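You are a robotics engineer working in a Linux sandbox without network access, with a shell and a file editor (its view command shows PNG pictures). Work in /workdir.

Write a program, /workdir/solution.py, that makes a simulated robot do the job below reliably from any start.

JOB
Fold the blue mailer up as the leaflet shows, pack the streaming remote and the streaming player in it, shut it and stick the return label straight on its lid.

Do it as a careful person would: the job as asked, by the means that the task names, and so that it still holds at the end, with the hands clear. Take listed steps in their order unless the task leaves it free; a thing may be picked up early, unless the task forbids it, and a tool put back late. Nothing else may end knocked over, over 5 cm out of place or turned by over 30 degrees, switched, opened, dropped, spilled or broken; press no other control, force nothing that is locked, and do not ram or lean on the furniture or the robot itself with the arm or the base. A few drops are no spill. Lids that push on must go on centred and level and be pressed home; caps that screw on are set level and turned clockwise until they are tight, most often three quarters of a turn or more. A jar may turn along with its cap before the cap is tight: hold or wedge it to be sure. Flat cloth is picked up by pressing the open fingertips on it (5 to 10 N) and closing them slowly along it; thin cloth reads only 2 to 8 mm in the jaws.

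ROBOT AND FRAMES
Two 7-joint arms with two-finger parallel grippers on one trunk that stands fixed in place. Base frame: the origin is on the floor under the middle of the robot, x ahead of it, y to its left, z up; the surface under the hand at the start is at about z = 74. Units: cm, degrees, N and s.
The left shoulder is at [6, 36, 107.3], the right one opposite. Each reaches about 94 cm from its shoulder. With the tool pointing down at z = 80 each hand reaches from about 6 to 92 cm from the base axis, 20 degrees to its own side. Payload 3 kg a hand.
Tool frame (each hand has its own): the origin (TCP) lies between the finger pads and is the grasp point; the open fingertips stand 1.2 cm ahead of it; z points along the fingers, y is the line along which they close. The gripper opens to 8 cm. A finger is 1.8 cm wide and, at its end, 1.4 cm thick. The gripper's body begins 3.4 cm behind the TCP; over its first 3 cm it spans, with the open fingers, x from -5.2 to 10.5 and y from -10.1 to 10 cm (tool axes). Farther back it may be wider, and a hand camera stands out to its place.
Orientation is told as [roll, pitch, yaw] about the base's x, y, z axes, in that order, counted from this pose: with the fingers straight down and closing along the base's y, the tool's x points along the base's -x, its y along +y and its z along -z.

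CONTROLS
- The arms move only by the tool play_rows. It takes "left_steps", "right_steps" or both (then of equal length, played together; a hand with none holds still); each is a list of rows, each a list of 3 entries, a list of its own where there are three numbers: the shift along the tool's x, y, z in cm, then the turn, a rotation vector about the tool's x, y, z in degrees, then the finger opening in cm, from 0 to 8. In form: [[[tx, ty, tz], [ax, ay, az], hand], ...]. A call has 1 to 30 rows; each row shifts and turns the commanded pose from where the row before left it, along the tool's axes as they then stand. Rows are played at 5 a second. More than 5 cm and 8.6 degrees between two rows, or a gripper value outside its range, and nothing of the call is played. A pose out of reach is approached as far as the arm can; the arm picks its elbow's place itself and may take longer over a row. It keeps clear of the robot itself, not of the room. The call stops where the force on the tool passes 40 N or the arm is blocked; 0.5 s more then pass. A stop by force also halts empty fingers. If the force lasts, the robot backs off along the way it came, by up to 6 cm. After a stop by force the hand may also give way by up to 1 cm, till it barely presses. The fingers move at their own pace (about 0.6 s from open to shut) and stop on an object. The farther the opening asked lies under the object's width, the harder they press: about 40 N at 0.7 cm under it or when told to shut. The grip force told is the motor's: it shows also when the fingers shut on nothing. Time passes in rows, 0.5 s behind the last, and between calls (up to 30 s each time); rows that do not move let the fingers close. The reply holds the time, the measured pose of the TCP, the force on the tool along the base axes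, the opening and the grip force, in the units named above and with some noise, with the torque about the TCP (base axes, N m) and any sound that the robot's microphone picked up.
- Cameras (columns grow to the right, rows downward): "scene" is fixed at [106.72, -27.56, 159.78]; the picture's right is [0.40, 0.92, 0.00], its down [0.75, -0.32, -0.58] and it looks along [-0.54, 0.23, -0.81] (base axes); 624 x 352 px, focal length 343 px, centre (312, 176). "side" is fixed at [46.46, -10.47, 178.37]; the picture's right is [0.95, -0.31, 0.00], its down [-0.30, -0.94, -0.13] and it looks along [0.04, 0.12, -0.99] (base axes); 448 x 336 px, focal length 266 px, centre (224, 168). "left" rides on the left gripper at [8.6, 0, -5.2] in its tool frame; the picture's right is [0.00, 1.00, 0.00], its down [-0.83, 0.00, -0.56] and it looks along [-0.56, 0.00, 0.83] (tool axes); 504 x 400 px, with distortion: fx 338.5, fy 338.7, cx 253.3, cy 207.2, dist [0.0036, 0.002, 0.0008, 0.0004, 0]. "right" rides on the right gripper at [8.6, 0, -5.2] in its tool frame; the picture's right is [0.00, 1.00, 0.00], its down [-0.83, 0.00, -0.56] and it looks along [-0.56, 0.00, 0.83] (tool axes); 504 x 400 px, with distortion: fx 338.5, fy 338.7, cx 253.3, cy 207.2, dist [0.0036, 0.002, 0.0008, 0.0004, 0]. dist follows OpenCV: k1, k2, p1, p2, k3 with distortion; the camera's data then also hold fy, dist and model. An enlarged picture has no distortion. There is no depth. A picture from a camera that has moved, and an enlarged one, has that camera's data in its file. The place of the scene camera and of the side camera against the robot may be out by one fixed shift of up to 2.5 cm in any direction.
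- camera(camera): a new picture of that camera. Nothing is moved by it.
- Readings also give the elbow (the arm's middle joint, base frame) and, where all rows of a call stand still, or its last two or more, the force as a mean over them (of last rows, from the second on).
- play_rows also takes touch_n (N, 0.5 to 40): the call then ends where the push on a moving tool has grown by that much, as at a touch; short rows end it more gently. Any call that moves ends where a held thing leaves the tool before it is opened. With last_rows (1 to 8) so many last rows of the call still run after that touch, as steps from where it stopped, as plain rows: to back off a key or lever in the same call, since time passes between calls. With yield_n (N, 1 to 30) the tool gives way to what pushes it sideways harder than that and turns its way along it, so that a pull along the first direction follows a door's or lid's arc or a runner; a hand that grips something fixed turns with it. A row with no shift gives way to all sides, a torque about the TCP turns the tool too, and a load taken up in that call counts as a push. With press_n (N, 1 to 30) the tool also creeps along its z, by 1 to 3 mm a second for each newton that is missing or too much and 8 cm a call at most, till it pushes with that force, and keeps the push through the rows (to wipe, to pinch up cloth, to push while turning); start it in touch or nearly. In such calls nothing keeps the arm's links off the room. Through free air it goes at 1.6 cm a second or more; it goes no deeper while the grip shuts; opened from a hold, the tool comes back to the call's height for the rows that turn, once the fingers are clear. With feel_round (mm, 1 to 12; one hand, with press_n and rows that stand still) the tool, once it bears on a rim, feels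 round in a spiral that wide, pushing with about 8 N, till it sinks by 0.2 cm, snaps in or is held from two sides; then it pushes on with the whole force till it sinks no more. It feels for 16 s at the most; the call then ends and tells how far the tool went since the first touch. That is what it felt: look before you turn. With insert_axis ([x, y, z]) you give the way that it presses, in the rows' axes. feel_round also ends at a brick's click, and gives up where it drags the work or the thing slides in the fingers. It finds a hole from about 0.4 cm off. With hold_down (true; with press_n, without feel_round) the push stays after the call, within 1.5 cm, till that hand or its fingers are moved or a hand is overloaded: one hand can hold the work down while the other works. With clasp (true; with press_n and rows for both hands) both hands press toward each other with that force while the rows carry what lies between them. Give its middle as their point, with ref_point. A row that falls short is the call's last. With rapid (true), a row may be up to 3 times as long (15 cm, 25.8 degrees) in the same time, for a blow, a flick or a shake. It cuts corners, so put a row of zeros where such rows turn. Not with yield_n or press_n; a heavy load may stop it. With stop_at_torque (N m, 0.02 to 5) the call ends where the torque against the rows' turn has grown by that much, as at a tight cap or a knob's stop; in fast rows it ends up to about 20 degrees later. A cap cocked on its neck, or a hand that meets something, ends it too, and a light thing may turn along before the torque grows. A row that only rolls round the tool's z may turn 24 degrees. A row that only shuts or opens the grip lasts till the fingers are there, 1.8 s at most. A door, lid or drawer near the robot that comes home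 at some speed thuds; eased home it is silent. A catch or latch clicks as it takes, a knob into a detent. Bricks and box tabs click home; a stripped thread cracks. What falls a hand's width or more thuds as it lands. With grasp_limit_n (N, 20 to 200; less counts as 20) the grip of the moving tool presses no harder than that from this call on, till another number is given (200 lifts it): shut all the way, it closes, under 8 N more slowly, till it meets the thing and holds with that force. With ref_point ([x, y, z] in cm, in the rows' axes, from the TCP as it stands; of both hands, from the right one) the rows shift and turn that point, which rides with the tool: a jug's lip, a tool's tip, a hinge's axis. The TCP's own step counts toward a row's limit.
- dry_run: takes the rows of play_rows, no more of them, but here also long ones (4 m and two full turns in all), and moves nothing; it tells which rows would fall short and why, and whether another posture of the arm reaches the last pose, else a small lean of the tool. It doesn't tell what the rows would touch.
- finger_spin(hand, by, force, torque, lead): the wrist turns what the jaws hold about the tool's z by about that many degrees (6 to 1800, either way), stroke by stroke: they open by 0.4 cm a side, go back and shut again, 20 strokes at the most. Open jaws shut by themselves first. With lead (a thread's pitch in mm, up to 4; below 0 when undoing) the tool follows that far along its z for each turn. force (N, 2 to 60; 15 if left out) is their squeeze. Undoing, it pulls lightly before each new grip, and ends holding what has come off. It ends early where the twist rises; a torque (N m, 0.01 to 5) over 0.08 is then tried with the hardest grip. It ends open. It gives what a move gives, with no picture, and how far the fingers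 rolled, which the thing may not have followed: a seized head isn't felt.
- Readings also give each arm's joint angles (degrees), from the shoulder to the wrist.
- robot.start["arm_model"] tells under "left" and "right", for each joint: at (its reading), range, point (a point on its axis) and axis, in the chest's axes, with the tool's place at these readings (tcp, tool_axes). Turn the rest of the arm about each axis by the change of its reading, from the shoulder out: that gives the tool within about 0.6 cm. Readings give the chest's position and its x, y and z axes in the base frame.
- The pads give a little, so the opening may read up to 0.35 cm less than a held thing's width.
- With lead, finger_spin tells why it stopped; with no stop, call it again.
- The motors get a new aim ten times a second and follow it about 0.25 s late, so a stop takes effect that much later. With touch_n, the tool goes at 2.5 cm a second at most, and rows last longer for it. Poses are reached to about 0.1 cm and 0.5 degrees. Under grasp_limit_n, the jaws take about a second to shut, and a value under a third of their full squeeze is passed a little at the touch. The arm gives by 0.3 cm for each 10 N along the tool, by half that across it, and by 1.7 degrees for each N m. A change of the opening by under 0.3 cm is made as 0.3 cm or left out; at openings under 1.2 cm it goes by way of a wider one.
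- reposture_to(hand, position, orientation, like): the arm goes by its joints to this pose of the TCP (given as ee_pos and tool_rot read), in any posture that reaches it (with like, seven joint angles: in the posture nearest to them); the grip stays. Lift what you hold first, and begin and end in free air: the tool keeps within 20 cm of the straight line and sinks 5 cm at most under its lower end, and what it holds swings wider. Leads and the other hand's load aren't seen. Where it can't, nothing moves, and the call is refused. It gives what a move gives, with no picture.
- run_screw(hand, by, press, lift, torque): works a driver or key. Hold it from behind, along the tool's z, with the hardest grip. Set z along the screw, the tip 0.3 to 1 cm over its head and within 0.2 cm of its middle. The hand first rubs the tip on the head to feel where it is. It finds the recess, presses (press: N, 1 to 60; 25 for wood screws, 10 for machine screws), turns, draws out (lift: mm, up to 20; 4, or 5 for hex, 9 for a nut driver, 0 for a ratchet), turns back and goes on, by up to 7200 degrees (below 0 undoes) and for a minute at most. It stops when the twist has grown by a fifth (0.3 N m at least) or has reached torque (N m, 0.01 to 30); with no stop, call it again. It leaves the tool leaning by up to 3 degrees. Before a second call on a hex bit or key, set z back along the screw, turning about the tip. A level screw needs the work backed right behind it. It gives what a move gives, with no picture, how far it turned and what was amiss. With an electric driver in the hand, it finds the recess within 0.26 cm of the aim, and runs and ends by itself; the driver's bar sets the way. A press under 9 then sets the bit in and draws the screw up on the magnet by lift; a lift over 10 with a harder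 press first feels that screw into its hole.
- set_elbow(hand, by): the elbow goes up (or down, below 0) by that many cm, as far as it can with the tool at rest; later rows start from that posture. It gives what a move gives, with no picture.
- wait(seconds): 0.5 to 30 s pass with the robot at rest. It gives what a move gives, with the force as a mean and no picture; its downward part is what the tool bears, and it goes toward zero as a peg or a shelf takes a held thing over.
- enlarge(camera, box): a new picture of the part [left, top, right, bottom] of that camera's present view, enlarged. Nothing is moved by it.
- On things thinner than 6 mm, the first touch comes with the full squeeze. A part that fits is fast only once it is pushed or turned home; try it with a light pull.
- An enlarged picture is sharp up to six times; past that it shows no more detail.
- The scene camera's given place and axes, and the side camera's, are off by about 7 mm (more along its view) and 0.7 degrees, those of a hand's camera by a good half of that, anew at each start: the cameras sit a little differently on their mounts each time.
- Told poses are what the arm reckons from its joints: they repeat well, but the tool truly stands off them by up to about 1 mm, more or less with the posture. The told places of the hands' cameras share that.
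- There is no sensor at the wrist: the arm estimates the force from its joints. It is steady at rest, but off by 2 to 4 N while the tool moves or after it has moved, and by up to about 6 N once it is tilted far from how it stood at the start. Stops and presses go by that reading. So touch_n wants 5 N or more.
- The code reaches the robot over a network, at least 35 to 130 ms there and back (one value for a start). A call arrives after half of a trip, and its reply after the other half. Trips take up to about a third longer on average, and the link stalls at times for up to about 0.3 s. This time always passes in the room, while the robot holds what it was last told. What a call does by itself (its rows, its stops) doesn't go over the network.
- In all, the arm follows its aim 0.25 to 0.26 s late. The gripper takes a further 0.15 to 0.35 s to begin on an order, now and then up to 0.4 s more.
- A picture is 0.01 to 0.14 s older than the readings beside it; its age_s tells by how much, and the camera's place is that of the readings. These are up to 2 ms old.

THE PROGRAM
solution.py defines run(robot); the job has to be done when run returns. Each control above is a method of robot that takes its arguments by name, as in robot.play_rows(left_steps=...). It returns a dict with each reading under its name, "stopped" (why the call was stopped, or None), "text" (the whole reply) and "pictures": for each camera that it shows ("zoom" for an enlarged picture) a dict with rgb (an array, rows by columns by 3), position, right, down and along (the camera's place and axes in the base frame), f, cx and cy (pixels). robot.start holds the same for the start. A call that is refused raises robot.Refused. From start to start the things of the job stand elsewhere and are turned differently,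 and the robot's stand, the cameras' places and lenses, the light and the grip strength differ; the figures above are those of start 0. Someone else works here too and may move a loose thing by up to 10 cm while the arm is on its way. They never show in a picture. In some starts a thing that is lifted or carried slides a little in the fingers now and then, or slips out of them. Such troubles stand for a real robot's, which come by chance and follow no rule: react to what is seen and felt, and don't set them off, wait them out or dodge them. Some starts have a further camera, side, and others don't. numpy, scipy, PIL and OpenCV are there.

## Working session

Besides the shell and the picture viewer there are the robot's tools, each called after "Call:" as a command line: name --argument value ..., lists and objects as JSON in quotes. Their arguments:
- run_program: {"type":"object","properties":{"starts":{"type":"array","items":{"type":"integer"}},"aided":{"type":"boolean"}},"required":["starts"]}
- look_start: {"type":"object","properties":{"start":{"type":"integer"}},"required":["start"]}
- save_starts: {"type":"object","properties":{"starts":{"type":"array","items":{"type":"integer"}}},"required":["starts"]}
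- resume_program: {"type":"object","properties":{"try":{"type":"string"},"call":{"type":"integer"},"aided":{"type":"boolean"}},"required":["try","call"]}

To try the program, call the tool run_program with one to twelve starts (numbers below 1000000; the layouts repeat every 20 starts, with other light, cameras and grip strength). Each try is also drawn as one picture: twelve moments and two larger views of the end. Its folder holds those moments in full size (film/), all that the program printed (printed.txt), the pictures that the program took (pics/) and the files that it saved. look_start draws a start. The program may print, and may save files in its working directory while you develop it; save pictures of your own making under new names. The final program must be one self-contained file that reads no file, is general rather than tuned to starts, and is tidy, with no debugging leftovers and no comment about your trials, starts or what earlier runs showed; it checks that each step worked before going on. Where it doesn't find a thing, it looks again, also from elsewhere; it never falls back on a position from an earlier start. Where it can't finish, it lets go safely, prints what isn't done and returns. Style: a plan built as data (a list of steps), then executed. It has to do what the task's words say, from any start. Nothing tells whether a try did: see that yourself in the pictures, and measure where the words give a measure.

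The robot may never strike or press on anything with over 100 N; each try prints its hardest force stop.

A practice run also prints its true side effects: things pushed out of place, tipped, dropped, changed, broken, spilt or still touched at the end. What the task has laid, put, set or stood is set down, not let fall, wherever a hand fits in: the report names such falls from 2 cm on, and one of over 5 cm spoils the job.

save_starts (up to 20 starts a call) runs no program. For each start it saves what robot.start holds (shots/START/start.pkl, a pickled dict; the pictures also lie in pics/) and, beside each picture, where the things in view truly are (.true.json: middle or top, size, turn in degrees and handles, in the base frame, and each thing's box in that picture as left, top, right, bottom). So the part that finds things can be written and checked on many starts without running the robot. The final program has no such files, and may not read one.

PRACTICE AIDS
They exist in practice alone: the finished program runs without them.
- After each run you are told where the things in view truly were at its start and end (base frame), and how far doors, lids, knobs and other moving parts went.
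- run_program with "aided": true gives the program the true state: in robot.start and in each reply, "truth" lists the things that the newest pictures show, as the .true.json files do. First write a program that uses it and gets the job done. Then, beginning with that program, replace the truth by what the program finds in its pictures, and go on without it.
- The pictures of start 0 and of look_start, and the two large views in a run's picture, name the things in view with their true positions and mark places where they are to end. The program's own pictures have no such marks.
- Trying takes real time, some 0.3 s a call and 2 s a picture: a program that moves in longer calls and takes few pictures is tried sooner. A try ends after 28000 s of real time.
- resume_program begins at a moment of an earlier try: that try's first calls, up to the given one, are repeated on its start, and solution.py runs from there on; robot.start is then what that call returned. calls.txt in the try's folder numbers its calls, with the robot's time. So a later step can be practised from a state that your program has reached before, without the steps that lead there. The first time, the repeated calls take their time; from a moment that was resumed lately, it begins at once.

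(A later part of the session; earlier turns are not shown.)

```bash
cd /workdir && sed -n 1,310p src/d_steps.py
```

```text
# ---------------------------------------------------------------- handling the mailer
# Places on the mailer are told in its own frame: u toward the lid, v to the left, z up from the table.

FINGER = 0.9        # half a finger's width
PAD = 1.8           # length of a finger's pad
RIM = 6.06          # height of the lid's hinge
DOUBLE = 0.95       # thickness of a locked side wall
LOCKED = {'outer': 90.0, 'top': 80.0, 'inner': 100.0, 'front ear': 90.0, 'back ear': 90.0}
LEFT_LIMIT = 37     # the hands fold to the right of this y; the things to pack wait beyond it
HIGH, UPRIGHT = (6.0, 3.8, 29), (3.1, 3.8, 0)                # holds on the front wall: along, height, lean
CORNER = vec(-2.9, 6.3, 6.35), ori(-44, 30, 134), 6.0        # a fingertip each on the front and the side wall
SIDE_TOP = vec(-3.4, 8.9, 6.6), rot(Y, -15) @ ori(-90, 30, 90), 0.0
ASIDE = vec(-3.9, 8.7, 6.85), ori(-90, 45, 90), 0.0          # on the side wall, clear of the closing lid
BEHIND = vec(3.0, 8.7, 6.85), ori(-90, 45, 90), 0.0          # on the side wall, clear of the hand with the label


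def through(*knots, pitch):
    """Rows of numbers that run through the knots, in steps of at most `pitch` in each column."""
    rows = [np.array(knots[0], float)]
    for a, b in zip(knots, knots[1:]):
        n = int(np.max(np.abs(np.subtract(b, a)) / pitch)) + 1
        rows += list(np.linspace(a, b, n + 1)[1:])
    return rows


def way(*frames, pitch):
    """Frames that lead through the given ones."""
    return [Frame(r[:3], r[3]) for r in through(*[(*f.o, f.yaw) for f in frames], pitch=(pitch, pitch, pitch, 3.5 * pitch))[1:]]


def turned(pose, pivot, R):
    return pivot + R @ (pose[0] - pivot), R @ pose[1], pose[2]


class Flap:
    """A flap seen from its hinge: x runs along the hinge, y out along the flat flap."""

    def __init__(self, frame, length, flip=False):
        self.frame, self.length, self.flip = frame, length, flip

    def touch(self, out, z, lean, up=0.0):
        """The pose with the inward edge of the shut fingertips (or a point `up` their side) at (out, z)."""
        R = rot(X, -lean) @ ori(-90)
        return self.frame.pose(vec(0, out, z) - R @ vec(-FINGER, 0, -up), R @ rot(Z, 180 * self.flip), 0.0)

    def edge(self, angle, lean, up, off=0.0):
        """The pose with the flap's edge, at `angle`, lying `up` the side of the fingers."""
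        c, s = cs(angle)
        return self.touch(self.length * c + off, 0.15 + self.length * s, lean, up)

    def arc(self, *knots, pitch=2.5):
        """Poses that push the flap's outer face; each knot is (angle, radius, lean)."""
        rows = [(*cs(angle), radius, lean) for angle, radius, lean in through(*knots, pitch=(pitch, 1, 5))]
        return [self.touch(r * c + 0.15 * s, 0.15 + r * s - 0.15 * c, lean) for c, s, r, lean in rows]


class Bench:
    """What is known of the table and the mailer, and the ways to look at them."""

    def __init__(self, robot):
        self.robot, self.arms = robot, Arms(robot)
        self.mount = {h: np.zeros(6) for h in HANDS}
        self.shape = dict(FLAT)                     # the angles that the creases should have by now
        self.locked = {}                            # those that the locked walls hold fast
        self.state = None                           # the mailer as last seen: x, y, yaw and the creases' angles
        self.place = {}                             # where the other things were last seen
        self.feeder = None                          # where the feeder presents the label
        self.edge = self.end = None                 # x of the table's near edge, y of its left end
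        self.clear = TABLE + 22                     # a height at which the hands pass over everything

    @property
    def box(self):
        return Frame((self.state['x'], self.state['y'], TABLE), self.state['yaw'])

    @box.setter
    def box(self, frame):
        self.state = {**self.state, 'x': frame.o[0], 'y': frame.o[1], 'yaw': frame.yaw}

    def is_locked(self, s):
        return ('outer', s) in self.locked

    def view(self, h):
        return View(h, self.arms.call('camera', camera=h)['pictures'][h], self.arms.reply, self.mount)

    def view_from(self, h, target, R=ori(0, 15, 0), distance=46):
        self.arms.travel(h, at(target, R, 8.0, LENS + distance * LENS_AXIS), TABLE + 28)
        return self.view(h)

    def park(self, *hands):
        for h in hands or HANDS:
            self.arms.park(h, self.clear + 2)

    def front_views(self):
        views = []
        for h, s in SIDE.items():
            views.append(self.view_from(h, self.box.point((4, 0, 0)), ori(-20 * s, 6, 0), 46))
            self.park(h)
        return views

    def look(self, changed=(), more_views=()):
        """Find the mailer again with the parked hands' cameras; `changed` gives the angles expected of creases just worked."""
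        fit = Fit(mailer_faces, [*more_views, *(self.view(h) for h in HANDS if self.arms.parked(h))], *BLUE)
        rocks = len(fit.views) > 1 and self.shape['back'] < 30 < self.shape['front']      # the lid outweighs the floor
        fixed = {**self.locked, **({} if rocks else {'tilt': 0.0})}
        changed = {name: angle for name, angle in {'tilt': self.state['back'], **dict(changed)}.items() if name not in fixed}
        score, found, before = fit.scorer(self.state), [], {**self.state, **fixed}
        guesses = sorted(({**before, **self.shape, **changed, **fixed}, {**before, **changed}), key=score, reverse=True)
        for guess, room, bend in ((guesses[0], 1.5, 8), (guesses[0], 6, 25), (guesses[1], 14, 25), (before, 14, 25)):
            spread = {'x': room, 'y': room, 'yaw': 2.5 * room, **{name: 40 if name in changed else bend for name in FLAT if name not in fixed}}
            near = fit.search(guess, spread)
            far = max([{**near, name: a} for name in changed for a in np.linspace(self.shape[name], changed[name], 9)] + [near], key=score)
            rough = far if score(far) > score(near) + 4 else near
            fine = fit.refine(rough, spread)
            for name in FLAT:               # a flap that hardly shows in the outline is better told by its shade
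                if abs(fine[name] - rough[name]) > 6:
                    fine = max(fine, {**fine, name: rough[name]}, key=score)
            found.append(fine)
            misfit = fit.misfit(max(found, key=score))
            if misfit < 7:
                break
        if misfit > 25:
            raise Trouble('the mailer is not to be made out')
        self.state = max(found, key=score)

    def seek(self, h, slab, near, within):
        """Look for a thing around `near`, if need be from several places. Returns its place, or None."""
        for off in ((0, 0, 0), (-9, 6 * SIDE[h], 0), (2, -9 * SIDE[h], 0)):
            self.place[slab] = find_slab([self.view_from(h, near + off)], slab, near, within)
            if self.place[slab]:
                break
        return self.place[slab]

    def find(self, h, slab, near, within):
        if not self.seek(h, slab, near, within):
            raise Trouble(slab.name + ' is not to be seen')
        return self.place[slab]

    def survey(self):
        """Find the blank, learn from it how the cameras sit on their mounts, and find the table's edge and the feeder."""
        self.park()
        views = [self.view(h) for h in HANDS]
        state = find_blank(views)
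        middle = Frame((state['x'], state['y'], TABLE), state['yaw']).point((6, 0, 0)) if state else vec(55, 0, TABLE)
        for h, s in SIDE.items():
            target = vec(min(middle[0], 56), s * max(s * middle[1], -8), TABLE)
            views += [self.view_from(h, target), self.view_from(h, target, ori(-45 * s, 20, -45 * s), 44)]
            self.park(h)
        state = find_blank(views)
        if state is None:
            raise Trouble('the mailer is not to be seen')
        fit = Fit(mailer_faces, views, *BLUE)
        state = fit.refine(state, {'x': 5, 'y': 5, 'yaw': 10}, HANDS, (3, 2, 1.5, 1, 0.6, 0.4, 0.3, 0.3))
        if fit.misfit(state) > 25:
            raise Trouble('the pictures of the mailer do not agree')
        self.state = state
        self.edge = find_edge(views[2:], middle - 24 * X, X)
        corner = vec(self.edge + 14, 59, TABLE)
        self.end = find_edge([self.view_from('left', corner - 10 * Y)], corner, -Y)
        self.feeder = self.find('right', LABEL, vec(self.edge + 20, -39, TABLE + FEEDER.height), 20)

    def lane(self, right, left):
        """The range of y in which the mailer leaves that much room to the feeder and to the left."""
        low = max(self.feeder.sub((2.9, 0, 0), 0).point(FEEDER.corners())[:, 1].max() + right, -8)
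        return low, max(LEFT_LIMIT - left, low + 1)


class Holds(Bench):
    """Ways to hold the mailer and to move it."""

    def on_side(self, s, tip, R, opening):
        """A pose given for the mailer's left side, mirrored if s is -1."""
        mirror = np.diag([1.0, s, 1.0])
        return self.box.pose(mirror @ tip, mirror @ R @ mirror, opening)

    def hold_down(self, h, pose, force):
        """Come down to the pose, first along the fingers, and keep pressing there."""
        self.arms.travel(h, shifted(pose, 1.5 * Z - 4 * pose[1][:, 2]), self.clear)
        self.arms.settle(h, shifted(pose, 1.5 * Z))
        self.arms.move(h, pose, step=0.15, rest=1)
        self.arms.move(h, pose, rest=10, press_n=force, hold_down=True, insert_axis=(-Z @ pose[1]).tolist())

    def hold_flap(self, force):
        self.hold_down('left', self.on_side(1, vec(0, 17.5, 0.7), ori(-90, 20, 90), 7.0), force)

    def hold_rim(self, s, hold, force):
        self.hold_down(HAND[s], self.on_side(s, *hold), force)

    def let_up(self, h, by=4.0):
        self.arms.resync(h)
        pose = shifted(self.arms.pose[h], 1.5 * Z)
        self.arms.settle(h, [pose, shifted(pose, -by * pose[1][:, 2])], step=1.0)

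    def pinch(self, h, pose, depth, thickness=0.3):
        """Come astride a wall along the fingers, which are open as the pose has it, and shut them on it."""
        arms = self.arms
        arms.travel(h, shifted(pose, -depth * pose[1][:, 2]), self.clear)
        arms.settle(h, pose, step=1.0)
        arms.move(h, [pose[:2] + (g,) for g in [*np.arange(pose[2] - 1, 1.5, -1), 1.2]])
        arms.grip(h, 0.0)
        if not -0.2 < arms.width(h) - thickness < 0.3:
            raise Trouble('the card is not between the fingers')

    def unpinch(self, h, opening=5.0, by=5.0):
        arms = self.arms
        arms.move(h, [arms.pose[h][:2] + (g,) for g in np.linspace(arms.width(h), opening, 6)[1:]], rest=2)
        arms.settle(h, shifted(arms.pose[h], -by * arms.pose[h][1][:, 2]), step=1.2)

    def pinch_front(self, s, grasp):
        """Take the front wall by its faces, near its end s."""
        (along, height, lean), angle = grasp, self.state['front']
        self.held = float(np.clip(angle, 73, 90))
        fold = rot(Y, self.held - 90)
        pose = self.on_side(s, vec(FRONT, along, 0.15) + height * fold @ Z, fold @ ori(-90, lean, 90), 0.0)
        self.pinch(HAND[s], shifted(pose, height * (cs(min(angle, 90))[1] - cs(self.held)[1]) * Z, 5.0), 8.3 - height)
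        self.arms.move(HAND[s], [shifted(pose, 0.4 * Z)] * 3 + [pose], step=0.2, rest=1)

    def lean_front(self, h, angle):
        pose, hinge = self.arms.pose[h], self.box.point((FRONT, 0, 0.15))
        self.arms.move(h, [turned(pose, hinge, rot(self.box.M[:, 1], a)) for a, in through((0,), (angle - self.held,), pitch=4)], rest=1)
        self.held = angle

    def astride_tuck(self, s, chain, opening=0.0):
        """The hand on the tuck flap's edge, with the creases of back wall, lid and tuck flap at the angles of the chain."""
        along, height, lean = self.grasp
        u, z = vec(BACK, 0.15) + vec(5.91, 10.47, height) @ np.transpose(cs(np.cumsum(chain)))
        return self.on_side(s, vec(u, along, z), rot(Y, 90 - sum(chain)) @ ori(-90, lean, 90), opening)

    def pinch_tuck(self, s, grasp):
        self.chain, self.grasp = (self.state['back'], self.state['lid'], self.state['tuck']), grasp
        self.pinch(HAND[s], self.astride_tuck(s, self.chain, 8.0), 7 - grasp[1])

    def bend_lid(self, s, chain, n=12):
        """The poses in which the hand on the tuck flap brings the three creases to these angles."""
        rows, self.chain = np.linspace(self.chain, chain, n + 1)[1:], chain
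        return [self.astride_tuck(s, r) for r in rows]

    def drag(self, goal):
        """Draw the flat blank over the table with a fingertip of each hand."""
        arms, start = self.arms, self.box
        cramped = np.linalg.norm(goal.point((0, 17.5, 0))[:2] - (6, 36)) < 37.5
        spots = {'left': (16.5, 6.5) if cramped else (0, 17.5), 'right': (0, -8.3)}

        def poses(box, z):
            return {h: box.pose(vec(*spots[h], z), ori(-90 * SIDE[h]), 0.0) for h in HANDS}

        for h in HANDS:
            arms.travel(h, poses(start, 1.5)[h], self.clear)
        arms.both(poses(start, 0.0), step=0.2, rest=2)
        shift = goal.o - start.o
        clear = Frame(start.o + (0.4 * min(shift[0], 0), max(shift[1], 0), 0), start.yaw)
        beyond = Frame(goal.o + shift * (0.06 + 0.5 / max(np.linalg.norm(shift), 0.7)), goal.yaw)      # the fingertips slip a little
        arms.both({h: [poses(f, 0.0)[h] for f in way(start, clear, beyond, pitch=0.45)] for h in HANDS}, rest=1)
        arms.both(poses(beyond, 3.0), step=0.5)
        self.box = goal

    def slide(self, goal):
        """Draw the mailer over the table by a locked side wall, or else by its front wall."""
        arms, start, s = self.arms, self.box, -1 if self.is_locked(-1) and not self.is_locked(1) else 1
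        if self.is_locked(s):
            self.pinch(HAND[s], self.on_side(s, vec(-2.6, 8.95, 4.2), rot(Y, -25) @ ori(), 5.0), 4.5, DOUBLE)
        else:
            self.pinch_front(s, UPRIGHT)
        tip, R, _ = arms.pose[HAND[s]]
        arms.move(HAND[s], [f.pose(start.local(tip), start.M.T @ R, 0.0) for f in way(start, goal, pitch=0.7)], rest=1)
        self.box = goal
        self.unpinch(HAND[s])

    def bring(self, room):
        """Have the mailer stand square where the next step has room."""
        low, high = self.lane(room.right, room.left)
        x, slack = (self.edge + 6.8, 0.6) if room.at_edge else (min(55, self.edge + 27), 2.0)
        goal = Frame((x, np.clip(0, low + 0.5, high - 0.5), TABLE), 0)
        for _ in range(4):
            if abs(self.state['x'] - x) < slack and low - 0.5 < self.state['y'] < high + 0.5 and abs(self.state['yaw']) < 4:
                return
            (self.drag if self.state['back'] < 30 else self.slide)(goal)
            self.park()
            self.look()
        raise Trouble('the mailer does not come to its place')


class Folding(Holds):

    def raise_front(self):
        """One finger holds the floor while the other, beyond the table's edge, rolls the wall up."""
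        arms, h, inner = self.arms, 'left', 2.0

        def pose(lean, opening, z=-0.8, back=0.0):
            heel = 1.4 * (lean > 0)
            place = (FRONT + inner + heel - back, -6, z)
            return self.box.pose(*at(place, ori(-90, lean, 0), opening, (0, opening / 2 + heel, 0)))

        def bearing(angle):
            """The pose with the upper corner of the outer pad on the wall, 5 cm from its crease."""
            leans = np.arange(-17, 30.1, 0.5)
            (c, s), (cos, sin), heel = cs(leans), cs(angle), 1.4 * (leans > 0)
            u, z = inner + heel + PAD * s, PAD * c
            span = (u * sin + z * cos + 0.15) / np.maximum(c * sin - s * cos, 1e-3)
            k = np.argmin(np.abs((z + span * s) * sin - (u - span * c) * cos - 5.0))
            return pose(leans[k], float(np.clip(span[k] - heel[k], 1.4, 8)))

        arms.swing(h, pose(-17, 8, 15, 1.6), (20, 42, 40, 132, -85, 40, 40))
        arms.settle(h, pose(-17, 8, 6, 1.6))
        arms.move(h, [pose(-17, 8, 0.9, 1.6), pose(-17, 8, 0.7)], step=0.8)
        arms.move(h, pose(-17, 8), step=0.2, rest=1)
        arms.move(h, pose(-17, 7.2), rest=3)
        for angles in (range(4, 61, 3), range(61, 92, 3), range(94, 119, 3)):
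            arms.move(h, [bearing(a) for a in angles], rest=2)
```

```bash
cd /workdir && sed -n 311,603p src/d_steps.py
```

```text
        arms.move(h, [pose(*r) for r in through((30, 1.6, -0.8), (28, 5, -0.2), (18, 8, 0.5), pitch=(2, 0.5, 1))], rest=2)
        arms.settle(h, pose(18, 8, 7), step=1.0)

    def draw_floor(self, x, u, opening):
        """Press on the floor at `u` with the left hand, draw the blank to this x and turn its lid toward the right arm."""
        arms, h = self.arms, 'left'
        for _ in range(7):
            start, (tip, R, _) = self.box, arms.pose[h]
            if np.linalg.norm(start.local(tip) - (u, -3, 0)) > 1.2:
                tip, R, _ = press = start.pose(vec(u, -3, -0.05), ori(-90), opening)
                arms.rise(h, TABLE + 3)
                arms.travel(h, shifted(press, 3 * Z), self.clear if arms.parked(h) else TABLE)
                arms.move(h, press, step=0.25, rest=1)
            goal = Frame((np.clip(x, start.o[0] - 8, start.o[0] + 6), start.o[1], TABLE), -9)
            arms.move(h, [f.pose(start.local(tip), start.M.T @ R, opening) for f in way(start, goal, pitch=0.4)], rest=1)
            self.box = goal
            self.look()
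            if abs(self.state['x'] - x) < 0.4:
                return

    def bend_back(self):
        """Tip the blank over the table's edge so that the lid rises, get under it and bend it up."""
        arms, h = self.arms, 'left'
        self.draw_floor(self.edge + 1, 0, 6.0)
        tipped = [turned(arms.pose[h], vec(self.edge + 0.5, 0, TABLE), rot(Y, -a)) for a in range(13)]
        arms.move(h, tipped, rest=1)
        lid = Flap(self.box.sub((BACK, -4, 0), -90), 21.66, flip=True)
        arms.travel('right', lid.edge(7, 18, 1.5, 1.5), self.clear)
        arms.move('right', [lid.edge(7, 18, 1.5), lid.edge(14, 20, 2.2)], step=0.5)
        arms.both({h: tipped[::-1], 'right': arms.pose['right']}, rest=1)
        lift = [lid.edge(a, 20 + (a - 14) * 0.25, 2.2, -0.3) for a in range(14, 53, 2)]
        arms.both({h: tipped[0], 'right': lift + lift[::-2] + [lid.edge(12, 18, 2.2, 1.5)]})
        self.park('right')
        self.look({'back': 13, 'lid': 6})
        self.draw_floor(max(self.edge + 2, 39.5), -1.4, 3.0)
        self.check_lid_edge()
        self.let_up(h, 7)

    def check_lid_edge(self):
        if self.state['back'] + 0.7 * self.state['lid'] < 8:
            raise Trouble("there is no room for a finger under the lid's edge")

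    def raise_back(self):
        """Get under the lid's edge again and fold the back wall far over."""
        arms, h = self.arms, 'right'
        self.hold_flap(20)
        self.look({'back': 8, 'lid': 5})
        self.check_lid_edge()
        lid = Flap(self.box.sub((BACK, -3, 0), -90), 21.66, flip=True)
        arms.travel(h, lid.edge(7, 16, 1.5, 1.5), self.clear)
        arms.move(h, lid.edge(7, 16, 1.5), step=0.5)
        arms.move(h, [lid.edge(a, 16 + (a - 8) * 0.22, 2.2, -0.3) for a in np.arange(10, 63, 2.5)])
        knots = (64, 19.3, 28), (100, 18.6, 30), (112, 13, 30), (130, 13, 15), (149, 13, 15)
        arms.move(h, lid.arc(*knots), rest=2)
        arms.move(h, lid.arc(*knots[:1:-1], (95, 19, 30), (66, 19.5, 28), (62, 25, 15), pitch=4))
        self.let_up('left')

    def crease_front(self):
        """Fold the front wall flat in, so that it springs back to upright."""
        self.hold_flap(20)
        push = Flap(self.box.sub((FRONT, -4, 0), 90), 5.8).arc((35, 5, 0), (168, 5, 0), pitch=3)
        self.arms.travel('right', push[0], self.clear)
        self.arms.play({'right': push}, rest=2, touch_n=30, again=4)
        reached = np.argmin([np.linalg.norm(pose[0] - self.arms.measured('right')[0]) for pose in push])
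        self.arms.move('right', push[max(reached - 2, 9):8:-2])
        self.let_up('left')

    def fold_ears(self, s):
        self.pinch_front(-s, HIGH)
        self.lean_front(HAND[-s], 86)
        self.fold_back_ear(s)
        self.fold_front_ear(s)
        self.park(HAND[s])
        self.unpinch(HAND[-s])

    def fold_back_ear(self, s):
        """Turn the ear in with the rear pad, passing under the lid's wing."""
        arms, h, wall = self.arms, HAND[s], rot(Y, 90 - self.state['back'])

        def pose(angle, radius, yaw, lean, opening, z, tilt):
            c, n = cs(angle)
            edge = -FINGER * np.clip((angle - 90) / 30, 0, 1)
            place = vec(BACK, 9, 0.15) + wall @ vec(0.15 * c - radius * n, radius * c + 0.15 * n, z)
            return self.on_side(s, *at(place, rot(X, -tilt) @ ori(yaw - 90, lean, yaw + 90), opening, (edge, opening / 2, 0)))

        knots = ((-22, 4.4, 0, 25, 8, 1.4, 0), (0, 3.9, 0, 25, 8, 1.2, 0), (25, 4, 32, 20, 8, 1.2, 0), (50, 4, 60, 9, 6.5, 1.3, 0),
                 (75, 4, 78, 7, 3.5, 1.8, 10), (100, 4, 85, 7, 2, 2.3, 22), (122, 3.9, 88, 7, 1.8, 2.5, 26), (170, 3.9, 90, 7, 1.8, 2.5, 26))
        back = knots[-1], knots[-2], (85, 4, 85, 7, 3, 3, 20), (80, 4, 85, 7, 3, 7.5, 15)
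        start, out = pose(*knots[0]), s * self.box.M[:, 1]
        arms.travel(h, shifted(start, 3.5 * out + 5 * Z), self.clear)
        arms.move(h, [shifted(start, 2 * out), start], step=1.0)
        arms.move(h, [pose(*r) for r in through(*knots, pitch=(5, 1, 6, 5, 1, 1, 4))], rest=1)
        arms.move(h, [pose(*r) for r in through(*back, pitch=(8, 1, 6, 5, 1, 1, 4))])

    def fold_front_ear(self, s):
        """Turn the ear in with the shut fingers."""
        arms, h, wall = self.arms, HAND[s], rot(Y, self.held - 90)

        def pose(angle, z):
            c, n = cs(angle)
            off = 0.15 + 1.4 * abs(c) + FINGER * abs(n)
            place = vec(FRONT, 9, 0.15) + wall @ vec(3.5 * n - off * c, 3.5 * c + off * n, z)
            return self.on_side(s, place, ori(-90, 12, 90), 0.0)

        arms.travel(h, pose(-75, 8), self.clear)
        arms.move(h, pose(-75, 2.2), step=1.0)
        arms.move(h, [pose(*r) for r in through((-75, 2.2), (145, 2.2), pitch=(5, 1))], rest=1)
        arms.move(h, [pose(*r) for r in through((145, 2.2), (70, 2.2), (50, 4), (50, 8), pitch=(8, 1))])

    def raise_side(self, s):
        """Roll the mailer so that the side flap leaves the table, get a pad under it and stand it up."""
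        arms, h, holder = self.arms, HAND[s], HAND[-s]

        def pose(angle, radius, lean, opening):
            c, n = cs(angle)
            place = vec(-0.3, SIDE_FOLD + radius * c + 0.15 * n, 0.15 + radius * n - 0.15 * c)
            return self.on_side(s, *at(place, ori(0, lean, 90), opening, (0, opening / 2, -PAD)))

        arms.clicks = 0
        self.pinch_front(-s, HIGH)
        if not self.is_locked(-s):
            self.lean_front(holder, 80)
        rolled = [turned(arms.pose[holder], self.box.point((0, -SIDE_FOLD * s, 0)), rot(self.box.M[:, 0], s * a)) for a in range(8)]
        arms.move(holder, rolled, rest=1)
        start, out = pose(15, 11.6, 38, 8), 2.5 * s * self.box.M[:, 1]
        knots = (19, 11.3, 38, 8), (45, 10.3, 32, 6), (70, 10, 20, 3.5), (96, 10, 10, 2.5)
        arms.travel(h, shifted(start, out + 3 * Z), self.clear)
        arms.move(h, [shifted(start, out - 0.4 * Z), shifted(start, -0.4 * Z), pose(*knots[0])], step=0.5)
        arms.move(holder, rolled[::-1], rest=1)
        arms.move(h, [pose(*r) for r in through(*knots, pitch=(3, 1, 5, 1))], rest=1)
        arms.move(h, [pose(*r) for r in through(knots[3], knots[2], (40, 11, 25, 7), (40, 17, 25, 7), pitch=(5, 1.5, 5, 1))])
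        self.park(h)
        if not self.is_locked(-s):
            self.lean_front(holder, 90)
        self.unpinch(holder)

    def roll_inner(self, s, meanwhile=lambda n: {}):
        """Stand the side flap up again and roll its inner wall over the ears."""
        arms, h = self.arms, HAND[s]

        def pose(outer, inner, radius, lean):
            (a, b), (c, n), (cos, sin) = cs(outer), cs(outer + inner), cs(lean)
            half = cs(outer + inner / 2)
            top = vec(SIDE_FOLD + 5.91 * a + 0.66 * half[0], 0.15 + 5.91 * b + 0.66 * half[1])
            v, z = top + radius * vec(c, n) + (0.15 + 1.4 * max(0, n * cos + c * sin)) * vec(n, -c)
            opening = 5.2 if inner < 85 else min(5.2, (SIDE_FOLD + 0.15 - v) / cos)
            return self.on_side(s, *at((-1.6, v, z), rot(Y, -8) @ ori(0, lean, 90), opening, (0, -opening / 2, 0)))

        def sweep(*knots):
            return [pose(*r) for r in through(*knots, pitch=(3, 4, 1, 3))]

        arms.travel(h, shifted(pose(28, 0, 5.5, 28), self.box.M @ vec(0, 2 * s, 5)), self.clear)
        arms.move(h, sweep((28, 0, 5.5, 28), (60, 0, 4.2, 28), (90, 10, 3.8, 28)), rest=2)
        arms.move(h, sweep((90, 10, 3.8, 28), (90, 70, 3.6, 28)), rest=2)
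        over = sweep((90, 70, 3.6, 28), (90, 100, 3.6, 25))
        arms.both({h: over, **meanwhile(len(over))}, step=0.6, rest=2)
        arms.move(h, sweep((90, 100, 3.6, 25), (90, 135, 3.6, 15)), rest=2)

    def latch(self, s):
        """Squeeze the double wall and rock the hand, which walks the tabs over the floor into their slots."""
        arms, h = self.arms, HAND[s]

        def pose(z, gap, lean, opening=None):
            tip, R, _ = at((-1.6, SIDE_FOLD + 0.15, z), rot(Y, -8) @ ori(0, lean, 90), gap, (0, gap / 2, 0))
            return self.on_side(s, tip, R, gap if opening is None else opening)

        arms.move(h, [pose(3.4, 4, 6)] + [pose(1.9, gap, 0) for gap in (4, 3.4, 2.8, 2.2)], step=0.4)
        for lean in (0, 6, 12, 16, 8) + (0, 6, 13, 6) * 6:
            width = min(arms.width(h), 2.4)
            arms.move(h, pose(1.9, max(width - 0.35, DOUBLE), lean, max(width - 0.8, 0)), turn=2, rest=2)
            if lean == 0 and arms.width(h) < DOUBLE + 0.08:
                if arms.clicks < 2:
                    arms.play({h: pose(1.4, DOUBLE, -4, 0)}, step=0.1, rest=2, touch_n=20)
                    arms.move(h, pose(1.9, DOUBLE, 0, 0), step=0.2, rest=1)
                if self.clicked_home(s):
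                    return
        raise Trouble('the tabs have not clicked home')

    def clicked_home(self, s):
        """Whether both tabs of the side being worked were heard; if so, its creases count as fast from now on."""
        if self.arms.clicks >= 2:
            self.locked.update({(name, s): angle for name, angle in LOCKED.items()})
            if self.is_locked(-s):
                self.locked.update(front=90.0, back=90.0)
        return self.is_locked(s)

    def lock_right(self):
        """The left hand holds the back wall upright by the tuck flap, while the right one locks its side."""
        if self.clicked_home(-1):
            return
        self.pinch_tuck(1, (5.4, 3.0, 25))
        self.roll_inner(-1, lambda n: {'left': self.bend_lid(1, (93, 16, 7), n)})
        self.arms.move('left', self.bend_lid(1, (90, -2, 3)), rest=1)
        self.latch(-1)
        self.arms.move('left', self.bend_lid(1, (90, -26, 10)), rest=1)
        self.unpinch('left')
        self.park('left')
        self.unpinch('right', 3.5, 6)

    def lock_left(self):
        if self.clicked_home(1):
            return
        self.hold_rim(-1, SIDE_TOP, 15)
        self.roll_inner(1)
        self.latch(1)
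        self.let_up('right')
        self.park('right')
        self.unpinch('left', 3.5, 6)

    def fold_wing(self, s):
        """Turn the lid's wing in with the shut fingers, pushing near the lid's hinge."""
        arms, h, lid = self.arms, HAND[s], rot(Y, -self.state['lid'])

        def pose(angle, radius, yaw, off=0.0):
            (c, n), R = cs(angle), rot(Z, yaw) @ ori(-90, 55, 90)
            normal = vec(c, n, 0)
            off += 0.15 + np.abs(normal @ R[:, :2]) @ (FINGER, 1.4)
            return self.on_side(s, vec(BACK, 8.2, RIM) + lid @ (vec(-n, c, 0) * radius + off * normal + 4.5 * Z), lid @ R, 0.0)

        self.hold_rim(-s, CORNER, 25)
        arms.travel(h, pose(0, 7.5, 0, 1.0), self.clear)
        arms.move(h, pose(0, 3.4, 0, 1.0), step=1.0)
        knots = (0, 3.4, 0), (60, 3.9, 10), (100, 3.9, 15), (140, 3.7, 25), (185, 3.5, 30)
        arms.move(h, [pose(*r) for r in through(*knots, pitch=(4, 1, 5))], rest=1)
        arms.move(h, [pose(*r) for r in through((185, 3.5, 30, 0), (100, 3.9, 15, 0), (70, 3.9, 10, 0.5), (70, 3.9, 10, 4), pitch=(8, 1, 5, 1))])
        self.park(h)
        self.let_up(HAND[-s])

    def crease_tuck(self):
        """Fold the tuck flap in while the same grip bends the lid back, out of the way."""
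        self.hold_rim(1, ASIDE, 18)
        self.pinch_tuck(-1, (3.0, 1.0, 0))
        for chain in ((88, -15, 30), (88, -40, 60), (88, -70, 90), (88, -100, 117), (88, -60, 62)):
            self.arms.move('right', self.bend_lid(-1, chain), rest=1)
        self.unpinch('right')
        self.park('right')
        self.let_up('left')

    def on_lid(self, lid, below, tuck=None):
        """A point on the lid's outer face, `below` its front crease, or as far down the tuck flap."""
        def along(angle, length, off):
            c, n = cs(angle)
            return vec(off * c - length * n, 0, length * c + off * n)

        return vec(BACK, 0, RIM) + along(lid, 10.47, 0) + (along(lid, -below, 0.15) if tuck is None else along(lid + tuck, below, 0.15))

    def bring_lid_over(self):
        """Push the lid down from behind with the side of the fingers, which sets its crease."""
        arms, h = self.arms, 'left'

        def pose(lid):
            place, up = (self.on_lid(lid, 1.6), 0) if lid > 0 else (self.on_lid(lid, 0), 1.6)
            return self.box.pose(*at(place + 2 * Y, ori(0, np.interp(lid, (-35, 0), (10, 0)), 0), 4.0, (FINGER, 0, -up)))

        self.hold_rim(-1, ASIDE, 15)
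        start = shifted(pose(self.state['lid']), 2 * self.box.M[:, 0])
        arms.travel(h, shifted(start, 7 * Z), self.clear)
        arms.move(h, start, step=1.0)
        arms.move(h, [pose(a) for a, in through((self.state['lid'],), (0,), (38,), pitch=3)], rest=1)
        arms.move(h, [pose(a) for a in range(34, -24, -4)])
        self.park(h)
        self.let_up('right')

    def tuck_in(self):
        """Turn the tuck flap in between the fingers and lead it down behind the front wall."""
        arms, h = self.arms, 'left'

        def pose(lid, below, pitch, opening):
            return self.box.pose(*at(self.on_lid(lid, below) + Y, rot(Y, -pitch) @ ori(-90), opening, (0, opening / 2, 0)))

        def astride(lid, below, tuck, down=3.8):
            u, _, z = self.on_lid(lid, below) - self.on_lid(lid, down, tuck)
            return pose(lid, below, np.degrees(np.arctan2(z, u)), np.hypot(u, z))

        def sweep(shape, *knots):
            return [shape(*r) for r in through(*knots, pitch=(2, 0.3, 3, 0.5)[:len(knots[0])])]

        self.hold_rim(-1, ASIDE, 15)
        arms.travel(h, shifted(pose(-20, 1.5, -18, 8), 7 * Z), self.clear)
        knots = (-20, 1.5, -18, 8), (-5, 2.3, -18, 8), (38, 2.3, -20, 8), (38, 2.6, -28, 7.4), (38, 4.4, -32, 7.6)
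        arms.move(h, sweep(pose, *knots), step=0.8, rest=1)
        arms.move(h, sweep(astride, (38, 4.4, 50), (38, 4.8, 70), (38, 6, 95), (38, 6, 121)), rest=1)
        arms.resync('right')
        arms.move('right', shifted(arms.pose['right'], self.box.M @ vec(-1, -8, 4)), step=1.5)
        self.park('right')
        arms.move(h, sweep(astride, (38, 6, 121, 3.8), (56, 6, 123, 3.8), (63, 6, 122, 3.3), (76, 6, 109, 2.0)), rest=1)
        arms.move(h, sweep(pose, (76, 6, 6, 6), (78, 6, 0, 7.2), (82, 6, -4, 8), (93, 6, -4, 8)), rest=4)
        self.let_up(h, 6)

    def press_lid(self):
        self.arms.travel('left', self.box.pose(vec(-3.5, 0, 11), ori(), 6.0), self.clear)
        self.arms.move('left', self.box.pose(vec(-3.5, 0, RIM - 0.15), ori(), 6.0), step=0.3, rest=2)
        self.let_up('left', 6)
```

```bash
cd /workdir && cat src/e_pack.py src/f_plan.py src/z_dev.py
```

```text
class Job(Folding):
    """Adds the things to pack and the label."""

    def hover(self, slab, R=None):
        """Go over a thing with the left hand, turned to take it or as R has it, until a close look finds it there."""
        for _ in range(4):
            place = self.place.get(slab) or self.find('left', slab, vec(self.edge + 22, 32, TABLE), 32)
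            turn = ori(wrap(place.yaw, -90, 180)) if R is None else R
            self.arms.travel('left', (place.o + 15 * Z, turn, 8.0), self.clear)
            seen = self.place[slab] = find_slab([self.view('left')], slab, place.o, 14)
            if seen and np.linalg.norm(seen.o - place.o) < 2:
                return seen
        raise Trouble(slab.name + ' does not stay where it was seen')

    def pick(self, slab):
        """Take a thing across its width and lift it a little."""
        arms, h, place = self.arms, 'left', self.hover(slab)
        pose = place.o + 0.6 * Z, ori(wrap(place.yaw, -90, 180)), min(slab.width + 2.6, 8)
        arms.travel(h, shifted(pose, 2.5 * Z), TABLE)
        arms.settle(h, pose, step=0.4, touch_n=12)
        arms.move(h, [pose[:2] + (slab.width + g,) for g in (2, 1.4, 0.8, 0.4)])
        arms.grip(h, slab.width - 1.2)
        self.carry(slab, shifted(arms.pose[h], 1.9 * Z), step=0.5)

    def carry(self, slab, path, **options):
        """Move with a thing in the fingers. Where the way is barred, it is set down on whatever lies below."""
        arms, h = self.arms, 'left'
        stopped = arms.play({h: path}, rest=1, **options)
        held = abs(arms.width(h) - slab.width + 0.15) < 0.45
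        if held and stopped:
            arms.play({h: shifted(arms.pose[h], (TABLE + 0.6 - arms.pose[h][0][2]) * Z)}, step=0.3, touch_n=7)
        if stopped or not held:
            self.place[slab] = None
            raise Trouble(stopped or slab.name + ' is not in the fingers')

    def release(self, slab):
        self.arms.move('left', [self.arms.pose['left'][:2] + (slab.width + g,) for g in (0, 0.6)], rest=3)

    def check_aside(self, slab, goal):
        self.let_up('left')
        self.place[slab] = Frame(goal, 90)
        if np.linalg.norm(self.hover(slab).o - goal) > 3:
            raise Trouble(slab.name + ' is not out of the way')

    def set_remote_aside(self):
        goal = vec(max(self.edge + 7, 37.5), min(LEFT_LIMIT + 16, self.end - 7.5), TABLE)
        self.pick(REMOTE)
        self.carry(REMOTE, (goal + 2.5 * Z, ori(-90), REMOTE.width - 1.2), step=1.2, turn=5)
        self.arms.move('left', shifted(self.arms.pose['left'], -1.9 * Z), step=0.3, rest=1)
        self.release(REMOTE)
        self.check_aside(REMOTE, goal)

    def draw_player_aside(self):
        """A fingertip on its top draws the player near and then to the left, which needs less room than a grip."""
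        arms, h, goal = self.arms, 'left', vec(self.edge + 18.5, LEFT_LIMIT + 7, TABLE)
        start = self.hover(PLAYER, ori(55)).o
        near = vec(goal[0], np.clip(start[1], LEFT_LIMIT - 7, goal[1]), TABLE)
        poses = [(p + (PLAYER.height - 0.25) * Z, ori(55), 0.0) for p in (start, near, goal)]
        arms.travel(h, shifted(poses[0], 1.5 * Z), TABLE)
        arms.move(h, poses[0], step=0.2, rest=1)
        arms.move(h, poses[1:], step=0.5, rest=1)
        self.check_aside(PLAYER, goal)

    def pack(self, slab, level):
        """Lay a thing in the box, with its underside at `level`."""
        arms, h = self.arms, 'left'

        def pose(u, z, opening=slab.width - 1.2):
            return self.box.pose(vec(u, 0.5, z), ori(-90), opening)

        def inside():
            return find_slab([self.view_from(h, self.box.o, ori(0, 28, 0), 30)], slab, self.box.o + level * Z, 4.5)

        if not self.place[slab] and inside():
            return
        self.pick(slab)
        beside = vec(np.clip(arms.pose[h][0][0], 43, self.state['x'] - 3.5), self.state['y'] + 21, TABLE + 2.5), *pose(0, 0)[1:]
        self.carry(slab, beside, step=1.5, turn=5)
        self.carry(slab, [shifted(beside, 6.2 * Z), pose(-3.5, 8.7)], step=1.5)
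        self.carry(slab, [pose(0, 8.2), pose(0, level + 1.6)], step=0.6)
        arms.move(h, pose(0, level + 0.5), step=0.2, rest=1)
        self.release(slab)
        arms.settle(h, [pose(0, 7.5, slab.width + 0.6), pose(-2.5, 9, slab.width + 0.6)], step=0.8)
        self.place[slab] = None
        if not inside():
            raise Trouble(slab.name + ' is not in the box')

    def take_label(self):
        """Lift the label's free end with one pad, pinch it and peel it off the feeder. Returns which way the wrist is flipped."""
        arms, h = self.arms, 'right'
        label = self.feeder = self.find(h, LABEL, self.feeder.o, 12)
        s = 1 if label.yaw > np.degrees(np.arctan2(label.o[1] + 36, label.o[0] - 24)) else -1

        def pose(x, z, opening):
            return label.pose(*at((x, 0, z), ori(-90 * s, 45, 180), opening, (0, -s * opening / 2, 0)))

        arms.swing(h, pose(-5.5, 6, 4), (0, 15, 0, 145, 140 * s, 30, -55 * s))
        arms.move(h, [pose(-5.5, -1.7, 4), pose(-2.7, -1.7, 4)], step=0.8, rest=1)
        arms.move(h, [pose(-2.7, -0.4, 2.6), pose(-2.6, 0.85, 1.2)], step=0.3, rest=2)
        arms.grip(h, 0.0)
        self.place[LABEL] = None
        arms.move(h, pose(-0.7, 5, 0), step=0.3, rest=1)
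        arms.move(h, pose(-1.5, 9, 0), step=0.6, rest=1)
        return s

    def lay_label(self):
        """Set the label's far end on the lid and roll the rest down behind it. The box is held, for the glue clings to the pad."""
        if not self.place[LABEL] and self.seek('left', LABEL, self.lid, 7):
            return
        self.hold_rim(1, BEHIND, 15)
        arms, h, s = self.arms, 'right', self.take_label()

        def pose(u, z, opening=0.0):
            return self.box.pose(*at((u, -2, RIM + z), ori(-90 * s, 45, 180), opening, (0, -s * opening / 2, 0)))

        arms.swing(h, pose(-0.7, 11), (20, 10, 10, 140, -110, 35, 60 if s < 0 else -120))
        arms.move(h, pose(-0.7, 5.2), step=0.5, rest=1)
        arms.move(h, [pose(-1.7, 3.6), pose(-2.4, 2.2), pose(-2.6, 1.6)], step=0.2, rest=1)
        arms.move(h, [pose(-2.6, 1.6, g) for g in (0.6, 1.2, 1.8)], rest=3)
        arms.move(h, pose(-6.5, 1.6, 1.8), step=0.2, rest=1)
        self.let_up(h, 7)
        self.park(h)
        self.let_up('left')
        self.label_on_lid()

    @property
    def lid(self):
        """The middle of the shut lid."""
        return self.box.o + (RIM + 0.1) * Z

    def label_on_lid(self):
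        return self.find('left', LABEL, self.lid, 7)

    def press_label(self):
        """Dab the label down, from the end that was laid first to the other."""
        arms, h, label = self.arms, 'left', self.label_on_lid()
        dabs = [label.pose(vec(u, 0, 1.0), ori(), opening) for u in np.linspace(3.2, -3.2, 5) for opening in (0.0, 2.9)]
        arms.travel(h, dabs[0], self.clear)
        for pose in dabs:
            arms.settle(h, [(vec(*arms.pose[h][0][:2], pose[0][2]), *arms.pose[h][1:]), pose], step=0.6)
            arms.move(h, shifted(pose, -0.8 * Z), step=0.3, rest=6, press_n=8)
            arms.resync(h)
        self.let_up(h)

    def inspect_label(self):
        label = self.label_on_lid()
        askew, corners = wrap(label.yaw - self.box.yaw, 0, 180), self.box.local(label.point(LABEL.corners()))
        if abs(askew) > 5 or np.any(np.abs(corners[:, :2]) > (BACK + 0.2, 8.4)):
            raise Trouble(f'it lies {abs(askew):.0f} degrees askew, with its corners at {corners[:, :2].round(1).tolist()}')


# ---------------------------------------------------------------- the plan

# How far a step needs the table free on either side of the mailer's middle, and whether the front wall has to overhang the table.
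Room = namedtuple('Room', 'right left at_edge', defaults=(False,))
# `expect` gives, for each crease that the step works, its usual angle and the least and the most that will do.
Step = namedtuple('Step', 'what act args room expect', defaults=((), None, {}))


def ears(s):
    return {('back ear', s): (85, 50, 130), ('front ear', s): (76, 50, 130)}


def double_wall(s):
    return {(name, s): (angle, angle - 15, angle + 15) for name, angle in LOCKED.items()}


ATTEMPTS = 4
LEFT_ROOM, RIGHT_ROOM = Room(24, 35.5), Room(37.5, 22)
PLAN = [
    Step('find the mailer, the table edge and the label', Job.survey),
    Step('set the remote aside', Job.set_remote_aside),
    Step('draw the player aside', Job.draw_player_aside),
    Step('raise the front wall', Job.raise_front, (), Room(24, 40, True), {'front': (56, 47, 110)}),
    Step('bend the back wall', Job.bend_back),
    Step('raise the back wall', Job.raise_back, (), None, {'back': (73, 55, 100), 'lid': (8, -20, 40)}),
    Step('crease the front wall', Job.crease_front, (), LEFT_ROOM,
         {'front': (90, 72, 115), ('front ear', 1): (-20, -70, 30), ('front ear', -1): (-20, -70, 30)}),
    Step('fold the left ears in', Job.fold_ears, (1,), LEFT_ROOM, {**ears(1), 'back': (64, 50, 100)}),
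    Step('fold the right ears in', Job.fold_ears, (-1,), RIGHT_ROOM, ears(-1)),
    Step('raise the right side wall', Job.raise_side, (-1,), RIGHT_ROOM, {('outer', -1): (35, 20, 100)}),
    Step('roll the right inner wall in and lock it', Job.lock_right, (), RIGHT_ROOM,
         {**double_wall(-1), 'front': (86, 72, 102), 'back': (84, 72, 102), 'lid': (0, -40, 40)}),
    Step('raise the left side wall', Job.raise_side, (1,), LEFT_ROOM, {('outer', 1): (35, 20, 100)}),
    Step('roll the left inner wall in and lock it', Job.lock_left, (), LEFT_ROOM, {**double_wall(1), 'lid': (0, -40, 40)}),
    Step('fold the left wing in', Job.fold_wing, (1,), LEFT_ROOM, {('wing', 1): (92, 70, 130)}),
    Step('fold the right wing in', Job.fold_wing, (-1,), Room(31.5, 22), {('wing', -1): (92, 70, 130)}),
    Step('fold the tuck flap in', Job.crease_tuck, (), None, {'tuck': (59, 35, 110), 'lid': (-54, -90, -25)}),
    Step('pack the remote', Job.pack, (REMOTE, 0.3)),
    Step('pack the player', Job.pack, (PLAYER, 0.3 + REMOTE.height)),
    Step('bring the lid over', Job.bring_lid_over, (), None, {'lid': (7, -15, 50)}),
    Step('tuck the lid in', Job.tuck_in, (), None, {'lid': (90, 68, 180), 'tuck': (92, 0, 180)}),
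    Step('press the lid home', Job.press_lid, (), None, {'lid': (90, 79, 180)}),
    Step('lay the label on the lid', Job.lay_label),
    Step('press the label on', Job.press_label),
    Step('have the label straight and wholly on the lid', Job.inspect_label),
]


def let_go(job):
    """Open the fingers, draw them back and park both hands."""
    arms = job.arms
    for h in HANDS:
        if not arms.parked(h):
            arms.resync(h)
            tip, R, _ = arms.pose[h]
            opening = min(arms.width(h) + 2.5, 8)
            arms.play({h: [(tip, R, opening)] * 4 + [(tip - 5 * R[:, 2], R, opening)]}, step=1.0, again=2)
    job.park()


def usual(step):
    return {name: angles[0] for name, angles in step.expect.items()}


def check(job, step, more_views=()):
    """See that the creases which the step worked have come to rest as they should."""
    job.look(usual(step), more_views)
    for name, (_, least, most) in step.expect.items():
        if not least <= job.state[name] <= most:
            raise Trouble(f'the crease {name} stands at {job.state[name]:.0f} degrees')


def attempt(job, step):
    if job.state:
        job.clear = max(height(job.state), height({**job.state, **usual(step)}), TABLE + 9) + 4
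    if step.room:
        job.bring(step.room)
    step.act(job, *step.args)
    job.park()
    if not succeeds(check, job, step):
        check(job, step, job.front_views())
    job.shape.update({**usual(step), **job.locked})


def start_over(job, step):
    let_go(job)
    if job.state:
        job.look(usual(step), job.front_views())


def succeeds(action, job, step):
    try:
        action(job, step)
        return True
    except (Trouble, job.robot.Refused) as trouble:
        print(f'{step.what}: {trouble}')
        return False


def execute(job, plan):
    for k, step in enumerate(plan):
        for _ in range(ATTEMPTS):
            if succeeds(attempt, job, step):
                break
            succeeds(start_over, job, step)
        else:
            print('Not done:', '; '.join(s.what for s in plan[k:]))
            return
    print('The mailer is folded, packed, shut and labelled.')


def run(robot):
    execute(Job(robot), PLAN)


# ---------------------------------------------------------------- development only
import builtins, pickle, sys, time, base64, traceback
np.set_printoptions(precision=2,suppress=True,linewidth=170)
_f=open('log.txt','w')
_g=open('loud.txt','w')
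def loud(*a): builtins.print(*a,file=_g,flush=True)
def log(*a): builtins.print(*a,file=_f,flush=True); loud(*a)
def print(*a): log('PRINT',*a); builtins.print(*a)
SH={'front wall':'front','back wall':'back','lid':'lid','tuck flap':'tuck'}
for _n,_s in SIDE.items(): SH.update({_n+' '+a:(b,_s) for a,b in (('inner wall','inner'),('wall top','top'),('outer wall','outer'),('front ear','front ear'),('back ear','back ear'),('lid wing','wing'))})
def short(k): return k[0].upper() if k in('front','back') else k if isinstance(k,str) else 'LR'[k[1]<0]+''.join(w[0] for w in k[0].split()).upper()
PIV={'back wall':(5.39,0),'front wall':(-5.41,0),'left outer wall':(0,9.33),'right outer wall':(0,-9.33)}
def true_state(tr):
    A={t['name']:t for t in (tr['things'] if isinstance(tr,dict) else tr)}; s={SH[n[12:]]:t['now'] for n,t in A.items() if 'now' in t and n.startswith('blue')}
    m=A.get('blue mailer')
    if m: s.update(x=m['centre'][0],y=m['centre'][1],yaw=m['yaw']+90,tilt=m['tilt'])
    a=[(0,0)]*bool(m)+[p for n,p in PIV.items() if 'blue mailer '+n in A]; b=([m['centre'][:2]] if m else [])+[A['blue mailer '+n]['pivot'][:2] for n in PIV if 'blue mailer '+n in A]
    if len(a)>2:
        a=np.array(a,float);b=np.array(b); a0=a-a.mean(0);b0=b-b.mean(0)
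        th=np.degrees(np.arctan2((a0[:,0]*b0[:,1]-a0[:,1]*b0[:,0]).sum(),(a0*b0).sum())); s['x'],s['y']=b.mean(0)-rot(Z,th)[:2,:2]@a.mean(0); s['yaw']=th
    return s,A
def fmt(s,ref={}):
    return ('(%.2f %.2f %.1f) '%(s['x'],s['y'],s['yaw']) if 'x' in s else '')+('tilt%d '%s['tilt'] if abs(s.get('tilt',0))>.9 else '')+' '.join('%s=%.0f'%(short(k),s[k]) for k in FLAT if k in s and k!='tilt' and abs(s[k]-ref.get(k,0))>3.5)
class Count:
    def __init__(s,r): s.r=r; s.n=0; s.start=r.start; s.Refused=r.Refused; s.loud=0; s.T={}; s.shots=[]; s.calls={}
    def __getattr__(s,k):
        f=getattr(s.r,k)
        def g(**kw):
            out=f(**kw); s.n+=1
            if k=='camera':
                s.shots.append((s.n,kw['camera'],{a:b for a,b in out['pictures'][kw['camera']].items() if a!='rgb'},{a:b for a,b in s.job.arms.reply.items() if a not in('pictures','truth')},out.get('truth')))
                if 'truth' in out: t,A=true_state(out['truth']); s.T.update(t); s.A=A
                return out
            s.calls[s.n]=(k,kw,{a:b for a,b in out.items() if a!='pictures'})
            fr=sys._getframe(1); w=[]
            while fr and len(w)<2:
                if fr.f_code.co_name not in('call','play','both','move','settle','grip','travel','rise','swing'): w.append(fr.f_code.co_name+':%d'%fr.f_lineno)
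                fr=fr.f_back
            if out['stopped']: log(f'  STOP@{s.n}',w[0],out['stopped'][:110])
            for l in out['text'].split('\n'):
                if not l.startswith(('t:','left','right','chest','stop')) and (k=='play_rows' or 'heard' in l): log(f'  >>@{s.n}',w[0],l[:150])
            H=[h for h in HANDS if h+'_steps' in kw or kw.get('hand')==h]
            F=max(np.linalg.norm(out[h+'_contact_force']) for h in H)
            if s.job.state and min(reading(out,h)[0][2] for h in H)<104:
                B=s.job.box; (log if F>36 else loud)(f'   [{w[0]} @{s.n}]',*[f"{h[0]}:{B.local(reading(out,h)[0]).round(1)} F{(np.array(out[h+'_contact_force'])@B.M).round().astype(int)} g{out[h+'_gripper_width']:.2f}" for h in H],
                    '|',fmt(true_state(out['truth'])[0],s.job.shape) if 'truth' in out else '')
            return out
        return g
class Dev(Job):
    def look(s,changed=(),more=()):
        s.robot.T={}; before=dict(s.state)
        try: Job.look(s,changed,more)
        finally:
            T=s.robot.T; e=s.state; s.robot.calls['look',s.robot.n]=(before,dict(s.shape),dict(changed),dict(T),sum(s.arms.parked(h) for h in HANDS)+len(more),dict(e),dict(s.locked))
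            log(f'  look@{s.robot.n} m{"/".join("%.0f"%m for m in MIS)}',fmt(e,{**s.shape,**dict.fromkeys(dict(changed),999)}),*(['| err (%.2f %.2f %.1f)'%(e['x']-T['x'],e['y']-T['y'],e['yaw']-T['yaw'])] if 'x' in T else []),
                *['%s%+.0f'%(short(k),e[k]-T[k]) for k in PANELS if k in T and abs(e[k]-T[k])>3.5],'tilt%d'%T['tilt'] if T.get('tilt') else ''); MIS.clear()
MIS=[]; _mis=Fit.misfit
def misfit(s,st): MIS.append(_mis(s,st)); return MIS[-1]
Fit.misfit=misfit
_fs=find_slab
def find_slab(views,slab,near,within):
    p=_fs(views,slab,near,within); A=getattr(ROBOT,'A',{}); t=[t for n,t in A.items() if n.endswith(slab.name[4:])]
    log(f'  find@{ROBOT.n}',slab.name,p and (p.o.round(2).tolist(),round(p.yaw,1)),*(['true',t[0]['centre'],wrap(t[0]['yaw']+90,0,180),'tilt',t[0]['tilt']] if t else []))
    return p
_attempt=attempt; SNAP={}; TRIES={}
def attempt(job,step):
    k=PLAN.index(step); R=job.robot; R.loud=k in LOUD
    SNAP.setdefault(k,dict(n=R.n,job={a:getattr(job,a) for a in('mount','shape','locked','state','edge','end','clear')},feeder=job.feeder and (job.feeder.o,job.feeder.yaw),x={},place={s.name:p and (p.o,p.yaw) for s,p in job.place.items()},
        reply={a:b for a,b in job.arms.reply.items() if a not in('pictures','truth')},pose=job.arms.pose))
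    SNAP[k]=pickle.loads(pickle.dumps(SNAP[k])); pickle.dump(SNAP,open('snap.pkl','wb'))
    log(f'== {k} {step.what} @{R.n} t{job.arms.reply["t"]:.0f} real{time.time()-T0:.0f}')
    TRIES[k]=TRIES.get(k,0)+1
    if TRIES[k]>3 and 'truth' in R.start: raise Trouble('dev: skipped')
    _attempt(job,step)
    if k==0: log('  edge %.2f end %.1f'%(job.edge,job.end),*[m.round(1) for m in job.mount.values()])
def run(robot):
    global ROBOT,T0
    T0=time.time(); first=0; ROBOT=R=Count(robot)
    RESUME=robot.start['t']>0 and globals()['RESUME']
    if RESUME:
        first,S=pickle.loads(base64.b64decode(RESUME)); R.start=S['reply']; R.n=S['n']
    job=R.job=Dev(R)
    if RESUME:
        job.__dict__.update(S['job']); job.arms.pose=S['pose']; job.feeder=Frame(*(S.get('feeder') or S['place'][LABEL.name])); job.place={s:S['place'][s.name] and Frame(*S['place'][s.name]) for s in(REMOTE,PLAYER,LABEL) if s.name in S['place']}
    if RESUME and 'truth' in robot.start:
        t=true_state(robot.start['truth'])[0]; log('resumed',fmt(t,job.state))
        if any(abs(t[k]-job.state[k])>(1 if k in('x','y') else 25) for k in t if k in job.state): log('DIVERGED'); return
    try: EXP(job) if 'EXP' in globals() else execute(job,PLAN[first:LAST+1])
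    except Exception: log(traceback.format_exc()); raise
    finally: pickle.dump(R.calls,open('calls.pkl','wb')); pickle.dump(R.shots,open('shots.pkl','wb')); log(f'END @{R.n} real{time.time()-T0:.0f}')
```

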